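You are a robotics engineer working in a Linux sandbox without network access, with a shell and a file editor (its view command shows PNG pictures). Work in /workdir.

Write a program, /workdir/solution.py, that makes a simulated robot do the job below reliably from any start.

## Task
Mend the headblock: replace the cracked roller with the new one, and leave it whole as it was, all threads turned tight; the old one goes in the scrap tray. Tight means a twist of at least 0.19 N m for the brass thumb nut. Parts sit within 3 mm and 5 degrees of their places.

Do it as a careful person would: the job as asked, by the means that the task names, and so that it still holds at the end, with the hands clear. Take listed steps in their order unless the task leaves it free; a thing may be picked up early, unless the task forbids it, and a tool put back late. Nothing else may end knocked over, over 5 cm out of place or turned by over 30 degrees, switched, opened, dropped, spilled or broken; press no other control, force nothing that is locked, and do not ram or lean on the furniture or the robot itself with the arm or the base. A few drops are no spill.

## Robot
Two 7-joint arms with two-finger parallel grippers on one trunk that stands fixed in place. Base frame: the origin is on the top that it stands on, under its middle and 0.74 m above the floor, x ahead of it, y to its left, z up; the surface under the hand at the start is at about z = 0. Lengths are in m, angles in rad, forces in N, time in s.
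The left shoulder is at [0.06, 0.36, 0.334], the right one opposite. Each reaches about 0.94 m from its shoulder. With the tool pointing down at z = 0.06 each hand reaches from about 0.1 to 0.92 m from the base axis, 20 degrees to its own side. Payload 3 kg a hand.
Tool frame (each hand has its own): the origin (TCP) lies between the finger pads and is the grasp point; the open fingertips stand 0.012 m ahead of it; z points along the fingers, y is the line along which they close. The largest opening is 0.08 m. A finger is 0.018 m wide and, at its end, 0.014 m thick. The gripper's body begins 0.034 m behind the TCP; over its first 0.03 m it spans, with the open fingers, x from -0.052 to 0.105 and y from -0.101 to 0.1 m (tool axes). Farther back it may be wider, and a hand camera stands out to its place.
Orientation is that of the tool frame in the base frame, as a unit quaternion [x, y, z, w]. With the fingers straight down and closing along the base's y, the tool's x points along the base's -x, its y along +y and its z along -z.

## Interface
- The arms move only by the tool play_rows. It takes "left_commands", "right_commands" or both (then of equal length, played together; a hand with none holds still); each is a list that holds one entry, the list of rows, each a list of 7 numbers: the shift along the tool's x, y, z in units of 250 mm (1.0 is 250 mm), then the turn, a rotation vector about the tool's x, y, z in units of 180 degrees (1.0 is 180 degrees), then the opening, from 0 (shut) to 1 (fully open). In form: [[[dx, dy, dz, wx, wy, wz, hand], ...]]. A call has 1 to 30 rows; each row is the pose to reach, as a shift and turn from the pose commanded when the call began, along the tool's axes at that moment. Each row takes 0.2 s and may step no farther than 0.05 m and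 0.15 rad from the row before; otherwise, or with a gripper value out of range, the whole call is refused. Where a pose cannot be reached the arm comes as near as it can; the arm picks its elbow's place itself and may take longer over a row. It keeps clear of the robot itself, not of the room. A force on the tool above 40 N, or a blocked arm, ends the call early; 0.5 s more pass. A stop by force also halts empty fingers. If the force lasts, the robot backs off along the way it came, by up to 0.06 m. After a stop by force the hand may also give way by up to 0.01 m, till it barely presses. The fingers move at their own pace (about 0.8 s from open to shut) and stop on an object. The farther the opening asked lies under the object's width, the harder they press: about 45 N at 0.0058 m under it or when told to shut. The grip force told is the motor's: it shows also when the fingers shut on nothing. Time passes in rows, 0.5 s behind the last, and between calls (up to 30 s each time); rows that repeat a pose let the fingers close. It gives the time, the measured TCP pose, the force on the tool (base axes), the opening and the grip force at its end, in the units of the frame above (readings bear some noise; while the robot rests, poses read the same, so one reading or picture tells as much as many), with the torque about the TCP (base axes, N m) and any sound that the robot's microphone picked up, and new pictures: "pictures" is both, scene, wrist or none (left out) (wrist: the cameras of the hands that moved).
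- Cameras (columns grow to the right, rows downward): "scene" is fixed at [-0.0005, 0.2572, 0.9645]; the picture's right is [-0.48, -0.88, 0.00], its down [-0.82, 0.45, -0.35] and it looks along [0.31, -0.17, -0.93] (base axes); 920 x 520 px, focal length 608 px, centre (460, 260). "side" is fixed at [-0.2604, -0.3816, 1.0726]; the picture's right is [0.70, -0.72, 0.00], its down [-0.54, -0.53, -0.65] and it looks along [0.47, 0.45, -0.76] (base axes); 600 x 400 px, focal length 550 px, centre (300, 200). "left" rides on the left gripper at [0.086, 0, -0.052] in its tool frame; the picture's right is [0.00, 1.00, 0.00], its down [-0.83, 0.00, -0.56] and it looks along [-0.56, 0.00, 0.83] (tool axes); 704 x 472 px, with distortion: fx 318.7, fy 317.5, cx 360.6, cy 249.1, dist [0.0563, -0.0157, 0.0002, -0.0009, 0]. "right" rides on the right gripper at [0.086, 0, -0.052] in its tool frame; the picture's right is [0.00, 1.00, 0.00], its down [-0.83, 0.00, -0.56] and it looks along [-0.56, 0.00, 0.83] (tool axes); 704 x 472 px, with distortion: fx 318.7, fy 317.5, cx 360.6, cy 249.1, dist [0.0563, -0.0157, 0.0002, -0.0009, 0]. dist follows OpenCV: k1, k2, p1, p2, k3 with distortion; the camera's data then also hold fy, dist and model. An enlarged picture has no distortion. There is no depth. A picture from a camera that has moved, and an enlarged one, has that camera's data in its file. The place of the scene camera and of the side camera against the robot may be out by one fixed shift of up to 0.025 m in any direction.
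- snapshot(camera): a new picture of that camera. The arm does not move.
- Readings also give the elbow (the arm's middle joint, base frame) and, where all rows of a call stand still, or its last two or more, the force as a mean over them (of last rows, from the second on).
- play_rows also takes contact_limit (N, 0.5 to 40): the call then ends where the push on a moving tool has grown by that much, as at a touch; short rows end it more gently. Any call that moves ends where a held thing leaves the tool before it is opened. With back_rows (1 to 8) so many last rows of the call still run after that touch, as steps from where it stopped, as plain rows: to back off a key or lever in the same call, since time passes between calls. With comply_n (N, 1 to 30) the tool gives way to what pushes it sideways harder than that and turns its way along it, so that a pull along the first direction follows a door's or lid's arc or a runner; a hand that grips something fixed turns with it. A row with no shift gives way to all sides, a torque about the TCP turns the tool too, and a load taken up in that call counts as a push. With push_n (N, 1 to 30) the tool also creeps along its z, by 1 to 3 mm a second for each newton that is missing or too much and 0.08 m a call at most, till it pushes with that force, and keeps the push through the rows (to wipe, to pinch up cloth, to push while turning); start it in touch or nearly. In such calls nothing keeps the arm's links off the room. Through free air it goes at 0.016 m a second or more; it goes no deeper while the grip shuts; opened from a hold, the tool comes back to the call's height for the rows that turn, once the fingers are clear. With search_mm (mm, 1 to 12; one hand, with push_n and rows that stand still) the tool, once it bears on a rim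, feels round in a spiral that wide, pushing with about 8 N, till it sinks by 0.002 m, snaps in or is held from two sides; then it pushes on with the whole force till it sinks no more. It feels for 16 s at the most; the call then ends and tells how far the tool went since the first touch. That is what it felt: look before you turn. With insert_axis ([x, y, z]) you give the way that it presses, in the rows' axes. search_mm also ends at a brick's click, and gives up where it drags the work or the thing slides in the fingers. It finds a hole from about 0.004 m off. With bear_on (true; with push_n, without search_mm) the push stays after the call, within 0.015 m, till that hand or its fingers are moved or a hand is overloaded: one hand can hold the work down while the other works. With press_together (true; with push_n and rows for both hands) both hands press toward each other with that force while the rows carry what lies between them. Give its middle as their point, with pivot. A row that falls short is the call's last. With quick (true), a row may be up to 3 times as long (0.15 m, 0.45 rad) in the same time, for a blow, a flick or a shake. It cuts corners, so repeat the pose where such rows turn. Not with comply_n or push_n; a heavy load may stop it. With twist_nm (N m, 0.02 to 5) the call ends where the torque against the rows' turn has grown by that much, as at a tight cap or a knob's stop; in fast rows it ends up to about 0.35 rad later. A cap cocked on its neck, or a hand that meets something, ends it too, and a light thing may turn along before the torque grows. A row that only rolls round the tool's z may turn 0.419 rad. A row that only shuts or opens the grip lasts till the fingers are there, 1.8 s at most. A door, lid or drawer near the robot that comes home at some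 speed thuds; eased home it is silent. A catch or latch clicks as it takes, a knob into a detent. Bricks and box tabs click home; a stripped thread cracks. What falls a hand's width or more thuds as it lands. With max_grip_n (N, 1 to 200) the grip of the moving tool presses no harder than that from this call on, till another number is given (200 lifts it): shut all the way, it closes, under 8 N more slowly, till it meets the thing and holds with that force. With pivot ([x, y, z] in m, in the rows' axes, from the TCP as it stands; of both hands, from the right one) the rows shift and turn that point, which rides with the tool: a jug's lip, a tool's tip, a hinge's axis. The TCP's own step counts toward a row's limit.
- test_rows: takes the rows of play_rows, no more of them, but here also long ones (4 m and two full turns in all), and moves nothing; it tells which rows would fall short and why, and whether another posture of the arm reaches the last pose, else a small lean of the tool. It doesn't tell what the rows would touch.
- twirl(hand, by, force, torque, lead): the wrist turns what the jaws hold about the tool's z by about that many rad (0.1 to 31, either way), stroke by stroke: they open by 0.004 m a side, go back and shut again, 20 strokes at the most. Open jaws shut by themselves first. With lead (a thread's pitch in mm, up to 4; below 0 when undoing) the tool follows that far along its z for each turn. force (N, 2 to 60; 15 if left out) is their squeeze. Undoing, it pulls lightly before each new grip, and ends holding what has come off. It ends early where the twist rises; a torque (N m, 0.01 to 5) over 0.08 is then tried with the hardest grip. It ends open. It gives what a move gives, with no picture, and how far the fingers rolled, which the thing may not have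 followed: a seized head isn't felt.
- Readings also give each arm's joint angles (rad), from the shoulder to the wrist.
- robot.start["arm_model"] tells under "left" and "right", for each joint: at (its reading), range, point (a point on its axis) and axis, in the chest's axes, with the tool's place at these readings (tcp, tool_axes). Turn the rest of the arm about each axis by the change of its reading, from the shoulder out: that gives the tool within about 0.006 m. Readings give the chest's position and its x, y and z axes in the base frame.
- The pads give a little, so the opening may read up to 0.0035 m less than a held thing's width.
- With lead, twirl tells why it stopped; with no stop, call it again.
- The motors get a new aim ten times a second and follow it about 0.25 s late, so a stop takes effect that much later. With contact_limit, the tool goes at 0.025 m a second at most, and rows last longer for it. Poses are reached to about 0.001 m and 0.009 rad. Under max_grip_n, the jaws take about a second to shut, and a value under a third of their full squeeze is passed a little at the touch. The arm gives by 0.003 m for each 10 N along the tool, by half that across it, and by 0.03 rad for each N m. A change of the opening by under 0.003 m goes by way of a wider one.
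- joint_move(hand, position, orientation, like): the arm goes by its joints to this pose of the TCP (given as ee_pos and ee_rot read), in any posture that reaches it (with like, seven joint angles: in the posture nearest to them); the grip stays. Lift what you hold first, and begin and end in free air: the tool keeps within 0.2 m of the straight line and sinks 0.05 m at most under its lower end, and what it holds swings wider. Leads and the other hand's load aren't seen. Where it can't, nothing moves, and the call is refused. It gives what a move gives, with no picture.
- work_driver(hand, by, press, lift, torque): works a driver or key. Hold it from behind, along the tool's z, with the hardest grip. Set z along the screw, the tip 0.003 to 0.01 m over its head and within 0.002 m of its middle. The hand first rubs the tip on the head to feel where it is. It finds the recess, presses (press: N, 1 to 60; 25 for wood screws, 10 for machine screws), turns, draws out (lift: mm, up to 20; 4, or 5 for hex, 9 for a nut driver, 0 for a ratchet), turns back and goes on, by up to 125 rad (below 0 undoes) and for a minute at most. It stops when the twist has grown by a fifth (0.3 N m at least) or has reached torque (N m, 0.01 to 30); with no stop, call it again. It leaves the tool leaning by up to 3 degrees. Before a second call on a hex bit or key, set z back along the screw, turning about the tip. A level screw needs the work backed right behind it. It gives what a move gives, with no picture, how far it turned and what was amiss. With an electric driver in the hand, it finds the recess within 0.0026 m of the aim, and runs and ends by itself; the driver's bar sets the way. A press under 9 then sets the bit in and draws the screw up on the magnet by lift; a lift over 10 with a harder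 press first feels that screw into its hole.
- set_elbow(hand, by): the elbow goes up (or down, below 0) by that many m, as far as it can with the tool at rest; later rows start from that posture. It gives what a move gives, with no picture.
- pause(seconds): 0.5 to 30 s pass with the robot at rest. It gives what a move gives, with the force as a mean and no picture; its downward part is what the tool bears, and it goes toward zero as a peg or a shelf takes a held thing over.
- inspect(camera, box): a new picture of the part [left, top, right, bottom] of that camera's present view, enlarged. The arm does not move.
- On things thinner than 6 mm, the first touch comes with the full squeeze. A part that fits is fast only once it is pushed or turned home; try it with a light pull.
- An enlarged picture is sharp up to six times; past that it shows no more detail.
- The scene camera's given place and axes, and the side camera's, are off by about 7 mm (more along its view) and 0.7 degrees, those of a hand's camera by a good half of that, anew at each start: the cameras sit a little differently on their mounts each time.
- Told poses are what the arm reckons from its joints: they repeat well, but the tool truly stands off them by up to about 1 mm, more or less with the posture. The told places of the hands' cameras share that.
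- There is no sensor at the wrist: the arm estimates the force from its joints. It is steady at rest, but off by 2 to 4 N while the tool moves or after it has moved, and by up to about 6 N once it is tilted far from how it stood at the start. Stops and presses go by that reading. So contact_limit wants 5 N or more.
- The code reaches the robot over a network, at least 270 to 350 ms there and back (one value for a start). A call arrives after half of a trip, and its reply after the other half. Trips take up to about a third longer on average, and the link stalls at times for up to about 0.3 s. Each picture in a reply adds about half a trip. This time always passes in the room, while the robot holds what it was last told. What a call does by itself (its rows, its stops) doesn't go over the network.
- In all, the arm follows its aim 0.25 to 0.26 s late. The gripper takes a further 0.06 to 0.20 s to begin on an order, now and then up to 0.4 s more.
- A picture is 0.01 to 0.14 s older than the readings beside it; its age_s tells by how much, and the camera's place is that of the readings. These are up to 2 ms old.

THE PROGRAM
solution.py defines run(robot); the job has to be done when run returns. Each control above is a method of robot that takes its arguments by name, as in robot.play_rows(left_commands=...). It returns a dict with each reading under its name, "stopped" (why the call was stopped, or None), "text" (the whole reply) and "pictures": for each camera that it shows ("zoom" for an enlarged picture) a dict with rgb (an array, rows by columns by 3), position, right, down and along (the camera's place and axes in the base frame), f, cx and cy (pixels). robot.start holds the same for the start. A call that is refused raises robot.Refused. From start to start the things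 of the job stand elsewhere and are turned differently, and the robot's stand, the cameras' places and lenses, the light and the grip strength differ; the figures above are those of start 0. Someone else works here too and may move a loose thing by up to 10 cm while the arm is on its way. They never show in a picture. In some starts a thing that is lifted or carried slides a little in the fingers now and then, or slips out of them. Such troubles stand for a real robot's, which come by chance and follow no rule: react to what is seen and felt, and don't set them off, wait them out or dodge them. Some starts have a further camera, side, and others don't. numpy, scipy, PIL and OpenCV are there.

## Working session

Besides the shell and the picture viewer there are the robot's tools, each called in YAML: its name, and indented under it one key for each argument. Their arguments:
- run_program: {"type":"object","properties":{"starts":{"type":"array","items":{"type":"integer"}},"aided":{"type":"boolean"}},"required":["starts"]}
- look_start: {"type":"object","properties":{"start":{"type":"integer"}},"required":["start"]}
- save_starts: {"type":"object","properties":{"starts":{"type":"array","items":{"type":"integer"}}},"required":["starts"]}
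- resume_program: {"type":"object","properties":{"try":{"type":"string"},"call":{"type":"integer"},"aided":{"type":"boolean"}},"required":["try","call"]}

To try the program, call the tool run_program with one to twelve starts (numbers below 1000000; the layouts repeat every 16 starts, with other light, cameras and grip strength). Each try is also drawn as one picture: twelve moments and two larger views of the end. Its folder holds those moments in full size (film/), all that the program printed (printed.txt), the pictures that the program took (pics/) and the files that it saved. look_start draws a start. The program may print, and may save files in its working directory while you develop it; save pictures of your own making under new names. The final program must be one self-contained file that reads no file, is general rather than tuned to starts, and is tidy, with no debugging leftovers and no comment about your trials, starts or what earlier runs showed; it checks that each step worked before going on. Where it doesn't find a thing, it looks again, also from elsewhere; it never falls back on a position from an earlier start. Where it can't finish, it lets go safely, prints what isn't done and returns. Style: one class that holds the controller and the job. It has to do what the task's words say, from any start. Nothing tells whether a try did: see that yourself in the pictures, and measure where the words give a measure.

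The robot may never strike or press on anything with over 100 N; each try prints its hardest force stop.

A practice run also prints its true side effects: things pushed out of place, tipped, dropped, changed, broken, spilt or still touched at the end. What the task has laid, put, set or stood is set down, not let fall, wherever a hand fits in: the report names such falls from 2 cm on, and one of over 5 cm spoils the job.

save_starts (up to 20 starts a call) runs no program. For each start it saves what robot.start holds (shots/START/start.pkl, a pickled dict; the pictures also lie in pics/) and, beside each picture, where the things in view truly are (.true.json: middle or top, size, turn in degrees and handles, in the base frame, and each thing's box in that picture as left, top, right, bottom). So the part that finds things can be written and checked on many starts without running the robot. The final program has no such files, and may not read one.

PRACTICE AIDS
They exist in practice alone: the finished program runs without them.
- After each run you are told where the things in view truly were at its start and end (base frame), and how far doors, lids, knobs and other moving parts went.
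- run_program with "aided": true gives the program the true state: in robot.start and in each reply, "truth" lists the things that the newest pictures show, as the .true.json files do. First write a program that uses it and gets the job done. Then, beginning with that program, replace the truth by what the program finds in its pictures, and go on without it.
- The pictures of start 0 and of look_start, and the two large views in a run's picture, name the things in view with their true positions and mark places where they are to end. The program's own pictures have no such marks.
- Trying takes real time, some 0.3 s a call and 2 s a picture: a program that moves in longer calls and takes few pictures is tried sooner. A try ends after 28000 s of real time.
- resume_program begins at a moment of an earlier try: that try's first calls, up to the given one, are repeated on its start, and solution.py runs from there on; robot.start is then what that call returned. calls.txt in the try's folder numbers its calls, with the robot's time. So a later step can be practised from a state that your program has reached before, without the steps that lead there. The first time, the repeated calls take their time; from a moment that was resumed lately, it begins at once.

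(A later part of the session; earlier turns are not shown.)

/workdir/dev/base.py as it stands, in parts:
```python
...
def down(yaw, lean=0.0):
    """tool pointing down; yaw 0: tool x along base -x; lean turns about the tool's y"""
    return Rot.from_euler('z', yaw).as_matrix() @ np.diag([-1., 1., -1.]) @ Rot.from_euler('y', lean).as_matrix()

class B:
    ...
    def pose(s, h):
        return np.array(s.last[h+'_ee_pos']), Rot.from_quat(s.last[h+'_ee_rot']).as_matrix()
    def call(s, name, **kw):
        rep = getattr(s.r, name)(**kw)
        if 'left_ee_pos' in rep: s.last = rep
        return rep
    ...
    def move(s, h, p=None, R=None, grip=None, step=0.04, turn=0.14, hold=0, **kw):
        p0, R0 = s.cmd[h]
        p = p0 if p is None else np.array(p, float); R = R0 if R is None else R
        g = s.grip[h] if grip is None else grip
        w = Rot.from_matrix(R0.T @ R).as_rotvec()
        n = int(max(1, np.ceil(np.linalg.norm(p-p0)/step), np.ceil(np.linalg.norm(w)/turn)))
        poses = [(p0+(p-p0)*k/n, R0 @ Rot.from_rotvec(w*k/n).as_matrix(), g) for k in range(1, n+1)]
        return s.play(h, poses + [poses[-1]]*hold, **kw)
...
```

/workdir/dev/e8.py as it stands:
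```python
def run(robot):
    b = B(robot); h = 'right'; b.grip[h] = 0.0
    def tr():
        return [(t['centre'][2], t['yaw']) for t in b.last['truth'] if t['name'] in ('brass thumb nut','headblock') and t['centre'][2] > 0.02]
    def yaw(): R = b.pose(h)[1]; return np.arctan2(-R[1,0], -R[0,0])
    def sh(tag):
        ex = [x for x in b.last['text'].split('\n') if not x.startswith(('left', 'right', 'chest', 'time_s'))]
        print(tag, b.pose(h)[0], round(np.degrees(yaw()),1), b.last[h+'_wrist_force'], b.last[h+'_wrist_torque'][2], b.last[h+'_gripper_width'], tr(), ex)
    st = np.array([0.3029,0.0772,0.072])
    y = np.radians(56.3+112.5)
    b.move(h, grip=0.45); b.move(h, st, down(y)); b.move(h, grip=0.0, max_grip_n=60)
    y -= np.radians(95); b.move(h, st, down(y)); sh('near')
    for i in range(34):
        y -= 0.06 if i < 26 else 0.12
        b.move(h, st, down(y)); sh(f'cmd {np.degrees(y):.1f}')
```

resume_program:
  try: "008_start0"
  call: 516
  aided: true

```text
start 0: the program ran to its end; ended at 848 s after 38 calls; force stops 0; side effects: head nut1 is still touched; picture: runs/009_start0/film.png
truly, at the start (base frame, m): headblock middle [0.311, 0.155, 0.035], turned -96.0 degrees; new roller middle [0.209, 0.159, 0.01], turned -91.0 degrees; head cover middle [0.311, 0.155, 0.053], turned -96.0 degrees; brass thumb nut middle [0.319, 0.233, 0.065], turned -96.0 degrees; brass thumb nut middle [0.303, 0.078, 0.065], turned -96.0 degrees; cracked roller middle [0.296, 0.121, 0.034], turned -96.0 degrees; scrap tray top [0.183, -0.045, 0.004], turned -176.0 degrees; headblock leaflet middle [0.501, 0.133, 0.133], turned -88.0 degrees; green tile block middle [0.51, 0.46, 0.048], turned 89.0 degrees; green tour shirt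 middle [0.293, 0.591, 0.032], its own corners (two of the hem, then the upper outer ends) [[0.214, 0.587, 0.001], [0.286, 0.595, 0.001], [0.342, 0.493, 0.001], [0.238, 0.668, 0.001]], the middle of its top edge [0.377, 0.569, 0.005], 20% lying open; step three key middle [0.477, 0.789, 0.123], slid to -0.0 (shut 0.0, open 0.003); step two key middle [0.435, 0.789, 0.123], slid to -0.0 (shut 0.0, open 0.003); step four key middle [0.519, 0.789, 0.123], slid to -0.0 (shut 0.0, open 0.003); step one key middle [0.393, 0.789, 0.123], slid to -0.0 (shut 0.0, open 0.003); step five key middle [0.561, 0.789, 0.123], slid to -0.0 (shut 0.0, open 0.003); step six key middle [0.603, 0.789, 0.123], slid to -0.0 (shut 0.0, open 0.003)
truly, at the end (base frame, m): headblock middle [0.311, 0.154, 0.035], turned -96.0 degrees; new roller middle [0.295, 0.119, 0.034], turned -104.0 degrees; head cover middle [0.311, 0.154, 0.053], turned -96.0 degrees; brass thumb nut middle [0.19, 0.06, 0.007], turned -56.0 degrees; brass thumb nut middle [0.302, 0.076, 0.065], turned 154.0 degrees; cracked roller middle [0.184, -0.046, 0.014], turned -2.0 degrees; scrap tray top [0.182, -0.045, 0.004], turned -176.0 degrees; scrap tray middle [0.182, -0.045, 0.014], turned -176.0 degrees; headblock leaflet middle [0.501, 0.133, 0.133], turned -88.0 degrees; green tile block middle [0.51, 0.46, 0.048], turned 89.0 degrees; green spares tray middle [0.22, 0.361, 0.006], turned -78.0 degrees; green tour shirt middle [0.293, 0.591, 0.032], its own corners (two of the hem, then the upper outer ends) [[0.214, 0.587, 0.001], [0.286, 0.595, 0.001], [0.342, 0.493, 0.001], [0.238, 0.668, 0.001]], the middle of its top edge [0.377, 0.569, 0.005], 20% lying open; step three key middle [0.477, 0.789, 0.123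], slid to -0.0 (shut 0.0, open 0.003); step two key middle [0.435, 0.789, 0.123], slid to -0.0 (shut 0.0, open 0.003); step four key middle [0.519, 0.789, 0.123], slid to -0.0 (shut 0.0, open 0.003); step one key middle [0.393, 0.789, 0.123], slid to -0.0 (shut 0.0, open 0.003)
truly, parts that move: step three key slides from 0 (shut) to 3 (open) mm: -0 at the start, -0 to -0 on the way, -0 at the end; step two key slides from 0 (shut) to 3 (open) mm: -0 at the start, -0 to -0 on the way, -0 at the end; step four key slides from 0 (shut) to 3 (open) mm: -0 at the start, -0 to -0 on the way, -0 at the end; step one key slides from 0 (shut) to 3 (open) mm: -0 at the start, -0 to -0 on the way, -0 at the end; step five key slides from 0 (shut) to 3 (open) mm: -0 at the start, -0 to -0 on the way, -0 at the end; step six key slides from 0 (shut) to 3 (open) mm: -0 at the start, -0 to -0 on the way, -0 at the end
0 [0.3033 0.0772 0.072 ] 35.6 [0.6, -1.7, -0.3] 0.11 0.0261 [(0.035, -96.0), (0.066, -99.0)] []
cmd 32.5 [0.3033 0.0772 0.0719] 32.5 [0.6, -1.3, 0.3] 0.18 0.0261 [(0.035, -96.0), (0.066, -103.0)] []
cmd 29.1 [0.3033 0.0772 0.0719] 28.8 [1.9, -0.8, -0.3] 0.16 0.0261 [(0.035, -96.0), (0.066, -106.0)] []
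cmd 25.7 [0.3033 0.0771 0.0719] 25.3 [1.1, 0.0, -0.6] 0.27 0.0261 [(0.035, -96.0), (0.066, -110.0)] []
cmd 22.2 [0.3033 0.0771 0.0719] 22.3 [1.0, 0.0, -0.2] -0.06 0.0261 [(0.035, -96.0), (0.066, -113.0)] []
cmd 18.8 [0.3033 0.0771 0.0719] 18.6 [1.5, -0.9, -0.9] 0.13 0.0261 [(0.035, -96.0), (0.066, -117.0)] []
cmd 15.4 [0.3033 0.077  0.0719] 15.1 [1.3, -1.2, -0.6] 0.15 0.0261 [(0.035, -96.0), (0.066, -120.0)] []
cmd 11.9 [0.3033 0.077  0.0719] 11.7 [2.7, -1.8, -0.4] 0.08 0.0261 [(0.035, -96.0), (0.066, -124.0)] []
cmd 8.5 [0.3033 0.077  0.0719] 8.3 [2.3, -0.8, -0.9] 0.07 0.0261 [(0.035, -96.0), (0.066, -127.0)] []
cmd 5.0 [0.3033 0.077  0.0719] 4.8 [1.4, -0.7, -0.2] 0.2 0.0261 [(0.035, -96.0), (0.066, -130.0)] []
cmd 1.6 [0.3033 0.0769 0.0719] 1.6 [2.3, -1.4, -1.3] 0.23 0.0261 [(0.035, -96.0), (0.066, -134.0)] []
cmd -1.8 [0.3033 0.0769 0.0719] -2.1 [1.1, 0.5, -2.0] 0.1 0.0261 [(0.035, -96.0), (0.066, -137.0)] []
cmd -5.3 [0.3031 0.0766 0.0718] -5.5 [2.1, 0.8, -2.6] 0.11 0.0261 [(0.035, -96.0), (0.066, -141.0)] []
cmd -8.7 [0.3025 0.0769 0.0719] -8.8 [0.5, -1.7, -2.4] 0.02 0.0261 [(0.035, -96.0), (0.066, -144.0)] []
cmd -12.1 [0.3024 0.0768 0.0718] -11.9 [1.0, -1.2, -2.0] 0.17 0.0261 [(0.035, -96.0), (0.066, -147.0)] []
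cmd -15.6 [0.3021 0.0768 0.0718] -15.5 [1.0, -2.4, -1.6] 0.02 0.0261 [(0.035, -96.0), (0.066, -151.0)] []
cmd -22.5 [0.3021 0.0767 0.0718] -22.3 [-2.1, -4.4, -1.4] 0.09 0.0261 [(0.035, -96.0), (0.066, -157.0)] []
cmd -29.3 [0.302  0.0767 0.0718] -29.2 [-2.2, -3.6, -0.7] 0.13 0.0261 [(0.035, -96.0), (0.066, -164.0)] []
cmd -36.2 [0.302  0.0766 0.0718] -36.1 [-2.4, -2.2, -1.6] 0.05 0.0261 [(0.035, -96.0), (0.066, -171.0)] []
cmd -43.1 [0.302  0.0766 0.0718] -43.1 [-2.9, -2.8, 0.1] 0.06 0.0261 [(0.035, -96.0), (0.065, -178.0)] []
cmd -50.0 [0.3022 0.0762 0.0715] -50.1 [-1.1, -2.8, -1.1] 0.23 0.0261 [(0.035, -96.0), (0.065, 175.0)] []
cmd -56.8 [0.3021 0.0762 0.0715] -56.7 [-0.3, -3.6, -1.1] -0.03 0.0261 [(0.035, -96.0), (0.065, 168.0)] []
cmd -63.7 [0.3021 0.0762 0.0715] -63.9 [-0.9, -4.4, -2.1] 0.21 0.0261 [(0.035, -96.0), (0.065, 161.0)] []
cmd -70.6 [0.3022 0.0761 0.0715] -70.7 [-0.2, -3.5, -2.5] 0.13 0.0261 [(0.035, -96.0), (0.065, 154.0)] []
```

```bash
cd /workdir; cut -c1-200 runs/009_start0/printed.txt
```

```text
near [0.303  0.0774 0.072 ] 73.6 [0.9, -0.5, -2.5] -0.01 0.0261 [(0.035, -96.0), (0.066, -62.0)] []
cmd 70.4 [0.3031 0.0774 0.072 ] 70.0 [2.3, -1.2, -1.8] 0.03 0.0261 [(0.035, -96.0), (0.066, -65.0)] []
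cmd 66.9 [0.3031 0.0774 0.072 ] 66.9 [1.5, -2.3, -1.8] 0.17 0.0261 [(0.035, -96.0), (0.066, -68.0)] []
cmd 63.5 [0.3031 0.0774 0.072 ] 63.3 [1.4, -2.0, -2.0] 0.26 0.0261 [(0.035, -96.0), (0.066, -72.0)] []
cmd 60.0 [0.3031 0.0773 0.072 ] 59.7 [1.9, -1.5, -1.7] 0.09 0.0261 [(0.035, -96.0), (0.066, -75.0)] []
cmd 56.6 [0.3032 0.0773 0.072 ] 56.5 [1.2, -1.5, -1.1] 0.22 0.0261 [(0.035, -96.0), (0.066, -79.0)] []
cmd 53.2 [0.3032 0.0773 0.072 ] 52.9 [1.2, -1.8, -1.0] 0.08 0.0261 [(0.035, -96.0), (0.066, -82.0)] []
cmd 49.7 [0.3032 0.0773 0.072 ] 49.6 [1.5, -1.4, -0.8] 0.11 0.0261 [(0.035, -96.0), (0.066, -85.0)] []
cmd 46.3 [0.3032 0.0773 0.072 ] 46.0 [1.0, -2.1, -1.6] 0.33 0.0261 [(0.035, -96.0), (0.066, -89.0)] []
cmd 42.9 [0.3032 0.0773 0.072 ] 42.8 [0.7, -1.5, -0.9] 0.05 0.0261 [(0.035, -96.0), (0.066, -92.0)] []
cmd 39.4 [0.3033 0.0772 0.072 ] 39.2 [0.3, -1.3, -1.7] 0.15 0.0261 [(0.035, -96.0), (0.066, -96.0)] []
cmd 36.0 [0.3033 0.0772 0.072 ] 35.6 [0.6, -1.7, -0.3] 0.11 0.0261 [(0.035, -96.0), (0.066, -99.0)] []
cmd 32.5 [0.3033 0.0772 0.0719] 32.5 [0.6, -1.3, 0.3] 0.18 0.0261 [(0.035, -96.0), (0.066, -103.0)] []
cmd 29.1 [0.3033 0.0772 0.0719] 28.8 [1.9, -0.8, -0.3] 0.16 0.0261 [(0.035, -96.0), (0.066, -106.0)] []
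cmd 25.7 [0.3033 0.0771 0.0719] 25.3 [1.1, 0.0, -0.6] 0.27 0.0261 [(0.035, -96.0), (0.066, -110.0)] []
cmd 22.2 [0.3033 0.0771 0.0719] 22.3 [1.0, 0.0, -0.2] -0.06 0.0261 [(0.035, -96.0), (0.066, -113.0)] []
cmd 18.8 [0.3033 0.0771 0.0719] 18.6 [1.5, -0.9, -0.9] 0.13 0.0261 [(0.035, -96.0), (0.066, -117.0)] []
cmd 15.4 [0.3033 0.077  0.0719] 15.1 [1.3, -1.2, -0.6] 0.15 0.0261 [(0.035, -96.0), (0.066, -120.0)] []
cmd 11.9 [0.3033 0.077  0.0719] 11.7 [2.7, -1.8, -0.4] 0.08 0.0261 [(0.035, -96.0), (0.066, -124.0)] []
cmd 8.5 [0.3033 0.077  0.0719] 8.3 [2.3, -0.8, -0.9] 0.07 0.0261 [(0.035, -96.0), (0.066, -127.0)] []
cmd 5.0 [0.3033 0.077  0.0719] 4.8 [1.4, -0.7, -0.2] 0.2 0.0261 [(0.035, -96.0), (0.066, -130.0)] []
cmd 1.6 [0.3033 0.0769 0.0719] 1.6 [2.3, -1.4, -1.3] 0.23 0.0261 [(0.035, -96.0), (0.066, -134.0)] []
cmd -1.8 [0.3033 0.0769 0.0719] -2.1 [1.1, 0.5, -2.0] 0.1 0.0261 [(0.035, -96.0), (0.066, -137.0)] []
cmd -5.3 [0.3031 0.0766 0.0718] -5.5 [2.1, 0.8, -2.6] 0.11 0.0261 [(0.035, -96.0), (0.066, -141.0)] []
cmd -8.7 [0.3025 0.0769 0.0719] -8.8 [0.5, -1.7, -2.4] 0.02 0.0261 [(0.035, -96.0), (0.066, -144.0)] []
cmd -12.1 [0.3024 0.0768 0.0718] -11.9 [1.0, -1.2, -2.0] 0.17 0.0261 [(0.035, -96.0), (0.066, -147.0)] []
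cmd -15.6 [0.3021 0.0768 0.0718] -15.5 [1.0, -2.4, -1.6] 0.02 0.0261 [(0.035, -96.0), (0.066, -151.0)] []
cmd -22.5 [0.3021 0.0767 0.0718] -22.3 [-2.1, -4.4, -1.4] 0.09 0.0261 [(0.035, -96.0), (0.066, -157.0)] []
cmd -29.3 [0.302  0.0767 0.0718] -29.2 [-2.2, -3.6, -0.7] 0.13 0.0261 [(0.035, -96.0), (0.066, -164.0)] []
cmd -36.2 [0.302  0.0766 0.0718] -36.1 [-2.4, -2.2, -1.6] 0.05 0.0261 [(0.035, -96.0), (0.066, -171.0)] []
cmd -43.1 [0.302  0.0766 0.0718] -43.1 [-2.9, -2.8, 0.1] 0.06 0.0261 [(0.035, -96.0), (0.065, -178.0)] []
cmd -50.0 [0.3022 0.0762 0.0715] -50.1 [-1.1, -2.8, -1.1] 0.23 0.0261 [(0.035, -96.0), (0.065, 175.0)] []
cmd -56.8 [0.3021 0.0762 0.0715] -56.7 [-0.3, -3.6, -1.1] -0.03 0.0261 [(0.035, -96.0), (0.065, 168.0)] []
cmd -63.7 [0.3021 0.0762 0.0715] -63.9 [-0.9, -4.4, -2.1] 0.21 0.0261 [(0.035, -96.0), (0.065, 161.0)] []
cmd -70.6 [0.3022 0.0761 0.0715] -70.7 [-0.2, -3.5, -2.5] 0.13 0.0261 [(0.035, -96.0), (0.065, 154.0)] []
```

```bash
cd /workdir; tail -1 runs/009_start0/calls.txt; python3 - <<'EOF'
s=open('dev/e8.py').read()
a=s.index("    y = np.radians(56.3")
s=s[:a]+'''    y = np.radians(-70.7+225)
    b.move(h, grip=0.45); b.move(h, R=down(0.7)); b.move(h, st, down(y)); b.move(h, grip=0.0, max_grip_n=60)
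    y -= np.radians(60); b.move(h, st, down(y)); sh('near')
    for i in range(26):
        y -= 0.1
        b.move(h, st, down(y)); sh(f'cmd {np.degrees(y):.1f}')
'''
s=s.replace("print(tag, b.pose(h)[0], ","print(tag, ")
open('dev/e8.py','w').write(s)
EOF
cat dev/base.py dev/e8.py > solution.py
```

```text
554 847.4 s play_rows
```

resume_program:
  try: "009_start0"
  call: 554
  aided: true

```text
start 0: the program ran to its end; ended at 887 s after 31 calls; force stops 0; side effects: head nut1 is still touched; picture: runs/010_start0/film.png
truly, at the start (base frame, m): headblock middle [0.311, 0.155, 0.035], turned -96.0 degrees; new roller middle [0.209, 0.159, 0.01], turned -91.0 degrees; head cover middle [0.311, 0.155, 0.053], turned -96.0 degrees; brass thumb nut middle [0.319, 0.233, 0.065], turned -96.0 degrees; brass thumb nut middle [0.303, 0.078, 0.065], turned -96.0 degrees; cracked roller middle [0.296, 0.121, 0.034], turned -96.0 degrees; scrap tray top [0.183, -0.045, 0.004], turned -176.0 degrees; headblock leaflet middle [0.501, 0.133, 0.133], turned -88.0 degrees; green tile block middle [0.51, 0.46, 0.048], turned 89.0 degrees; green tour shirt middle [0.293, 0.591, 0.032], its own corners (two of the hem, then the upper outer ends) [[0.214, 0.587, 0.001], [0.286, 0.595, 0.001], [0.342, 0.493, 0.001], [0.238, 0.668, 0.001]], the middle of its top edge [0.377, 0.569, 0.005], 20% lying open; step three key middle [0.477, 0.789, 0.123], slid to -0.0 (shut 0.0, open 0.003); step two key middle [0.435, 0.789, 0.123], slid to -0.0 (shut 0.0, open 0.003); step four key middle [0.519, 0.789, 0.123], slid to -0.0 (shut 0.0, open 0.003); step one key middle [0.393, 0.789, 0.123], slid to -0.0 (shut 0.0, open 0.003); step five key middle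 [0.561, 0.789, 0.123], slid to -0.0 (shut 0.0, open 0.003); step six key middle [0.603, 0.789, 0.123], slid to -0.0 (shut 0.0, open 0.003)
truly, at the end (base frame, m): headblock middle [0.311, 0.155, 0.035], turned -96.0 degrees; new roller middle [0.295, 0.121, 0.034], turned -104.0 degrees; head cover middle [0.311, 0.156, 0.053], turned -97.0 degrees; brass thumb nut middle [0.19, 0.06, 0.007], turned -56.0 degrees; brass thumb nut middle [0.302, 0.078, 0.065], turned -30.0 degrees; cracked roller middle [0.184, -0.046, 0.014], turned -2.0 degrees; scrap tray top [0.182, -0.045, 0.004], turned -176.0 degrees; scrap tray middle [0.182, -0.045, 0.014], turned -176.0 degrees; headblock leaflet middle [0.501, 0.133, 0.133], turned -88.0 degrees; green tile block middle [0.51, 0.46, 0.048], turned 89.0 degrees; green spares tray middle [0.22, 0.361, 0.006], turned -78.0 degrees; green tour shirt middle [0.293, 0.591, 0.032], its own corners (two of the hem, then the upper outer ends) [[0.214, 0.587, 0.001], [0.286, 0.595, 0.001], [0.342, 0.493, 0.001], [0.238, 0.668, 0.001]], the middle of its top edge [0.377, 0.569, 0.005], 20% lying open; step three key middle [0.477, 0.789, 0.123], slid to -0.0 (shut 0.0, open 0.003); step two key middle [0.435, 0.789, 0.123], slid to -0.0 (shut 0.0, open 0.003); step four key middle [0.519, 0.789, 0.123], slid to -0.0 (shut 0.0, open 0.003); step one key middle [0.393, 0.789, 0.123], slid to -0.0 (shut 0.0, open 0.003)
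truly, parts that move: step three key slides from 0 (shut) to 3 (open) mm: -0 at the start, -0 to -0 on the way, -0 at the end; step two key slides from 0 (shut) to 3 (open) mm: -0 at the start, -0 to -0 on the way, -0 at the end; step four key slides from 0 (shut) to 3 (open) mm: -0 at the start, -0 to -0 on the way, -0 at the end; step one key slides from 0 (shut) to 3 (open) mm: -0 at the start, -0 to -0 on the way, -0 at the end; step five key slides from 0 (shut) to 3 (open) mm: -0 at the start, -0 to -0 on the way, -0 at the end; step six key slides from 0 (shut) to 3 (open) mm: -0 at the start, -0 to -0 on the way, -0 at the end
near 94.5 [-3.9, -4.6, -1.4] 0.16 0.0261 [(0.035, -96.0), (0.065, 94.0)] []
cmd 88.6 88.5 [-3.7, -5.8, -0.8] 0.04 0.0261 [(0.035, -96.0), (0.065, 88.0)] []
cmd 82.8 83.0 [-4.7, -5.9, -1.7] 0.19 0.0261 [(0.035, -96.0), (0.065, 83.0)] []
cmd 77.1 77.2 [-4.6, -5.2, -1.2] 0.16 0.0261 [(0.035, -96.0), (0.065, 77.0)] []
cmd 71.4 71.8 [-3.6, -5.6, -1.9] 0.03 0.0261 [(0.035, -96.0), (0.065, 71.0)] []
cmd 65.7 65.9 [-2.9, -5.7, -1.4] 0.16 0.0261 [(0.035, -96.0), (0.065, 65.0)] []
cmd 59.9 60.0 [-3.3, -6.5, -1.2] 0.1 0.0261 [(0.035, -96.0), (0.065, 60.0)] []
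cmd 54.2 54.4 [-3.4, -6.6, -1.5] 0.06 0.0261 [(0.035, -96.0), (0.065, 54.0)] []
cmd 48.5 48.5 [-3.5, -5.6, -1.4] 0.12 0.0261 [(0.035, -96.0), (0.065, 48.0)] []
cmd 42.7 42.9 [-4.3, -2.5, -1.4] 0.08 0.0261 [(0.035, -96.0), (0.065, 43.0)] []
cmd 37.0 37.3 [-5.5, -2.7, -2.3] 0.07 0.0261 [(0.035, -96.0), (0.065, 37.0)] []
cmd 31.3 31.4 [-2.0, -2.9, -2.0] 0.13 0.0261 [(0.035, -96.0), (0.065, 31.0)] []
cmd 25.5 25.8 [-4.0, -2.2, -1.7] 0.06 0.0261 [(0.035, -96.0), (0.065, 25.0)] []
cmd 19.8 19.9 [-3.2, -2.9, -2.4] 0.13 0.0261 [(0.035, -96.0), (0.065, 19.0)] []
cmd 14.1 14.3 [-3.3, -2.8, -2.2] 0.07 0.0261 [(0.035, -96.0), (0.065, 14.0)] []
cmd 8.4 8.7 [-3.7, -2.2, -1.5] 0.1 0.0261 [(0.035, -96.0), (0.065, 8.0)] []
cmd 2.6 2.7 [-3.7, -3.2, -2.2] 0.26 0.0261 [(0.035, -96.0), (0.065, 2.0)] []
cmd -3.1 -2.6 [-5.5, -2.4, -2.3] 0.17 0.0261 [(0.035, -96.0), (0.065, -3.0)] []
cmd -8.8 -8.3 [-6.9, -4.8, -2.3] 0.34 0.0261 [(0.035, -96.0), (0.065, -9.0)] []
cmd -14.6 -14.0 [-5.1, -3.3, -2.5] 0.23 0.0261 [(0.035, -96.0), (0.065, -14.0)] []
cmd -20.3 -19.7 [-2.7, -2.7, -2.0] 0.34 0.0261 [(0.035, -96.0), (0.065, -15.0)] []
cmd -26.0 -26.1 [-1.8, -5.7, -1.9] 0.26 0.0257 [(0.035, -96.0), (0.065, -15.0)] []
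cmd -31.8 -31.8 [-4.6, -3.4, -1.4] 0.0 0.025 [(0.035, -96.0), (0.065, -15.0)] []
cmd -37.5 -37.1 [-2.0, -5.0, -1.5] 0.2 0.0246 [(0.035, -96.0), (0.065, -15.0)] []
cmd -43.2 -42.6 [-2.6, -7.2, -1.4] 0.33 0.0246 [(0.035, -96.0), (0.065, -20.0)] []
cmd -48.9 -48.2 [-3.8, -5.3, -1.7] 0.46 0.0246 [(0.035, -96.0), (0.065, -25.0)] []
cmd -54.7 -53.5 [-4.2, -1.4, -1.4] 0.64 0.0246 [(0.035, -96.0), (0.065, -30.0)] []
```

```bash
cd /workdir; tail -1 runs/010_start0/calls.txt
python3 - <<'EOF'
s=open('dev/e8.py').read()
a=s.index("    y = np.radians(-70.7")
s=s[:a]+'''    b.call('pause', seconds=1); sh('start')
    y = np.radians(-53.5+180); st = np.array([0.3025,0.078,0.072])
    b.move(h, grip=0.45); b.call('pause', seconds=1); sh('opened'); b.move(h, R=down(0.7)); b.move(h, st, down(y)); sh('back'); b.move(h, grip=0.0, max_grip_n=60); sh('shut')
    for i in range(22):
        y -= 0.02 if i < 6 else 0.06
        b.move(h, st, down(y)); sh(f'cmd {np.degrees(y):.1f}')
'''
open('dev/e8.py','w').write(s)
EOF
cat dev/base.py dev/e8.py > solution.py
```

```text
585 887.0 s play_rows
```

resume_program:
  try: "010_start0"
  call: 585
  aided: true

```text
start 0: the program ran to its end; ended at 923 s after 28 calls; force stops 0; side effects: head nut1 is still touched; picture: runs/011_start0/film.png
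truly, at the start (base frame, m): headblock middle [0.311, 0.155, 0.035], turned -96.0 degrees; new roller middle [0.209, 0.159, 0.01], turned -91.0 degrees; head cover middle [0.311, 0.155, 0.053], turned -96.0 degrees; brass thumb nut middle [0.319, 0.233, 0.065], turned -96.0 degrees; brass thumb nut middle [0.303, 0.078, 0.065], turned -96.0 degrees; cracked roller middle [0.296, 0.121, 0.034], turned -96.0 degrees; scrap tray top [0.183, -0.045, 0.004], turned -176.0 degrees; headblock leaflet middle [0.501, 0.133, 0.133], turned -88.0 degrees; green tile block middle [0.51, 0.46, 0.048], turned 89.0 degrees; green tour shirt middle [0.293, 0.591, 0.032], its own corners (two of the hem, then the upper outer ends) [[0.214, 0.587, 0.001], [0.286, 0.595, 0.001], [0.342, 0.493, 0.001], [0.238, 0.668, 0.001]], the middle of its top edge [0.377, 0.569, 0.005], 20% lying open; step three key middle [0.477, 0.789, 0.123], slid to -0.0 (shut 0.0, open 0.003); step two key middle [0.435, 0.789, 0.123], slid to -0.0 (shut 0.0, open 0.003); step four key middle [0.519, 0.789, 0.123], slid to -0.0 (shut 0.0, open 0.003); step one key middle [0.393, 0.789, 0.123], slid to -0.0 (shut 0.0, open 0.003); step five key middle [0.561, 0.789, 0.123], slid to -0.0 (shut 0.0, open 0.003); step six key middle [0.603, 0.789, 0.123], slid to -0.0 (shut 0.0, open 0.003)
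truly, at the end (base frame, m): headblock middle [0.311, 0.156, 0.035], turned -96.0 degrees; new roller middle [0.296, 0.121, 0.034], turned -104.0 degrees; head cover middle [0.312, 0.156, 0.053], turned -97.0 degrees; brass thumb nut middle [0.19, 0.06, 0.007], turned -56.0 degrees; brass thumb nut middle [0.303, 0.078, 0.065], turned -41.0 degrees; cracked roller middle [0.184, -0.046, 0.014], turned -2.0 degrees; scrap tray top [0.182, -0.045, 0.004], turned -176.0 degrees; scrap tray middle [0.182, -0.045, 0.014], turned -176.0 degrees; headblock leaflet middle [0.501, 0.133, 0.133], turned -88.0 degrees; green tile block middle [0.51, 0.46, 0.048], turned 89.0 degrees; green spares tray middle [0.22, 0.361, 0.006], turned -78.0 degrees; green tour shirt middle [0.293, 0.591, 0.032], its own corners (two of the hem, then the upper outer ends) [[0.214, 0.587, 0.001], [0.286, 0.595, 0.001], [0.342, 0.493, 0.001], [0.238, 0.668, 0.001]], the middle of its top edge [0.377, 0.569, 0.005], 20% lying open; step three key middle [0.477, 0.789, 0.123], slid to -0.0 (shut 0.0, open 0.003); step two key middle [0.435, 0.789, 0.123], slid to -0.0 (shut 0.0, open 0.003); step four key middle [0.519, 0.789, 0.123], slid to -0.0 (shut 0.0, open 0.003); step one key middle [0.393, 0.789, 0.123], slid to -0.0 (shut 0.0, open 0.003)
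truly, parts that move: step three key slides from 0 (shut) to 3 (open) mm: -0 at the start, -0 to -0 on the way, -0 at the end; step two key slides from 0 (shut) to 3 (open) mm: -0 at the start, -0 to -0 on the way, -0 at the end; step four key slides from 0 (shut) to 3 (open) mm: -0 at the start, -0 to -0 on the way, -0 at the end; step one key slides from 0 (shut) to 3 (open) mm: -0 at the start, -0 to -0 on the way, -0 at the end; step five key slides from 0 (shut) to 3 (open) mm: -0 at the start, -0 to -0 on the way, -0 at the end; step six key slides from 0 (shut) to 3 (open) mm: -0 at the start, -0 to -0 on the way, -0 at the end
start -53.9 [-6.7, -4.0, -1.4] 0.24 0.0246 [(0.035, -96.0), (0.065, -30.0)] []
opened -53.7 [-1.7, -0.1, -1.9] 0.12 0.0367 [(0.035, -96.0), (0.065, -30.0)] []
back 125.6 [-1.8, 1.0, -2.0] 0.14 0.0367 [(0.035, -96.0), (0.065, -30.0)] []
shut 125.7 [-4.4, -2.4, 0.6] 0.39 0.0246 [(0.035, -96.0), (0.065, -30.0)] []
cmd 125.4 125.3 [-3.0, -3.1, -0.3] 0.59 0.0246 [(0.035, -96.0), (0.065, -30.0)] []
cmd 124.2 124.2 [-2.2, -3.8, 0.3] 0.48 0.0246 [(0.035, -96.0), (0.065, -31.0)] []
cmd 123.1 122.8 [-4.3, -3.7, -1.3] 0.73 0.0246 [(0.035, -96.0), (0.065, -33.0)] []
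cmd 121.9 122.0 [-4.7, -3.6, 0.0] 0.62 0.0246 [(0.035, -96.0), (0.065, -33.0)] []
cmd 120.8 120.8 [-5.5, -4.2, -1.1] 0.64 0.0246 [(0.035, -96.0), (0.065, -34.0)] []
cmd 119.6 119.6 [-5.5, -3.9, -0.5] 0.61 0.0246 [(0.035, -96.0), (0.065, -35.0)] []
cmd 116.2 116.4 [-6.2, -4.3, -1.0] 0.73 0.0246 [(0.035, -96.0), (0.065, -38.0)] []
cmd 112.7 112.8 [-6.4, -4.6, 0.7] 0.57 0.025 [(0.035, -96.0), (0.065, -39.0)] []
cmd 109.3 109.4 [-6.6, -3.0, -1.9] 0.76 0.0254 [(0.035, -96.0), (0.065, -39.0)] []
cmd 105.9 105.6 [-6.1, -3.6, -2.0] 0.42 0.0257 [(0.035, -96.0), (0.065, -39.0)] []
cmd 102.4 102.3 [-5.4, -3.0, -1.3] 0.55 0.0257 [(0.035, -96.0), (0.065, -40.0)] []
cmd 99.0 98.8 [-7.0, -3.2, -2.7] 0.46 0.0261 [(0.035, -96.0), (0.065, -40.0)] []
cmd 95.6 95.1 [-6.4, -3.0, -2.5] 0.2 0.0261 [(0.035, -96.0), (0.065, -40.0)] []
cmd 92.1 91.3 [-6.4, 1.1, -2.3] 0.24 0.0261 [(0.035, -96.0), (0.065, -40.0)] []
cmd 88.7 87.7 [-6.8, -2.5, -1.2] 0.2 0.0257 [(0.035, -96.0), (0.065, -40.0)] []
cmd 85.2 84.2 [-5.1, 0.4, -1.1] -0.02 0.0254 [(0.035, -96.0), (0.065, -40.0)] []
cmd 81.8 80.7 [-5.9, 0.0, -1.3] -0.17 0.025 [(0.035, -96.0), (0.065, -40.0)] []
cmd 78.4 77.2 [-5.6, 0.4, -2.5] -0.02 0.0246 [(0.035, -96.0), (0.065, -40.0)] []
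cmd 74.9 74.1 [-5.9, 0.2, -3.1] 0.27 0.0242 [(0.035, -96.0), (0.065, -40.0)] []
cmd 71.5 71.4 [-4.9, 0.4, -2.3] 0.63 0.0242 [(0.035, -96.0), (0.065, -40.0)] []
cmd 68.1 68.2 [-3.5, 0.3, -1.9] 0.56 0.0246 [(0.035, -96.0), (0.065, -40.0)] []
cmd 64.6 64.5 [-5.1, 0.5, -1.3] 0.56 0.025 [(0.035, -96.0), (0.065, -41.0)] []
```

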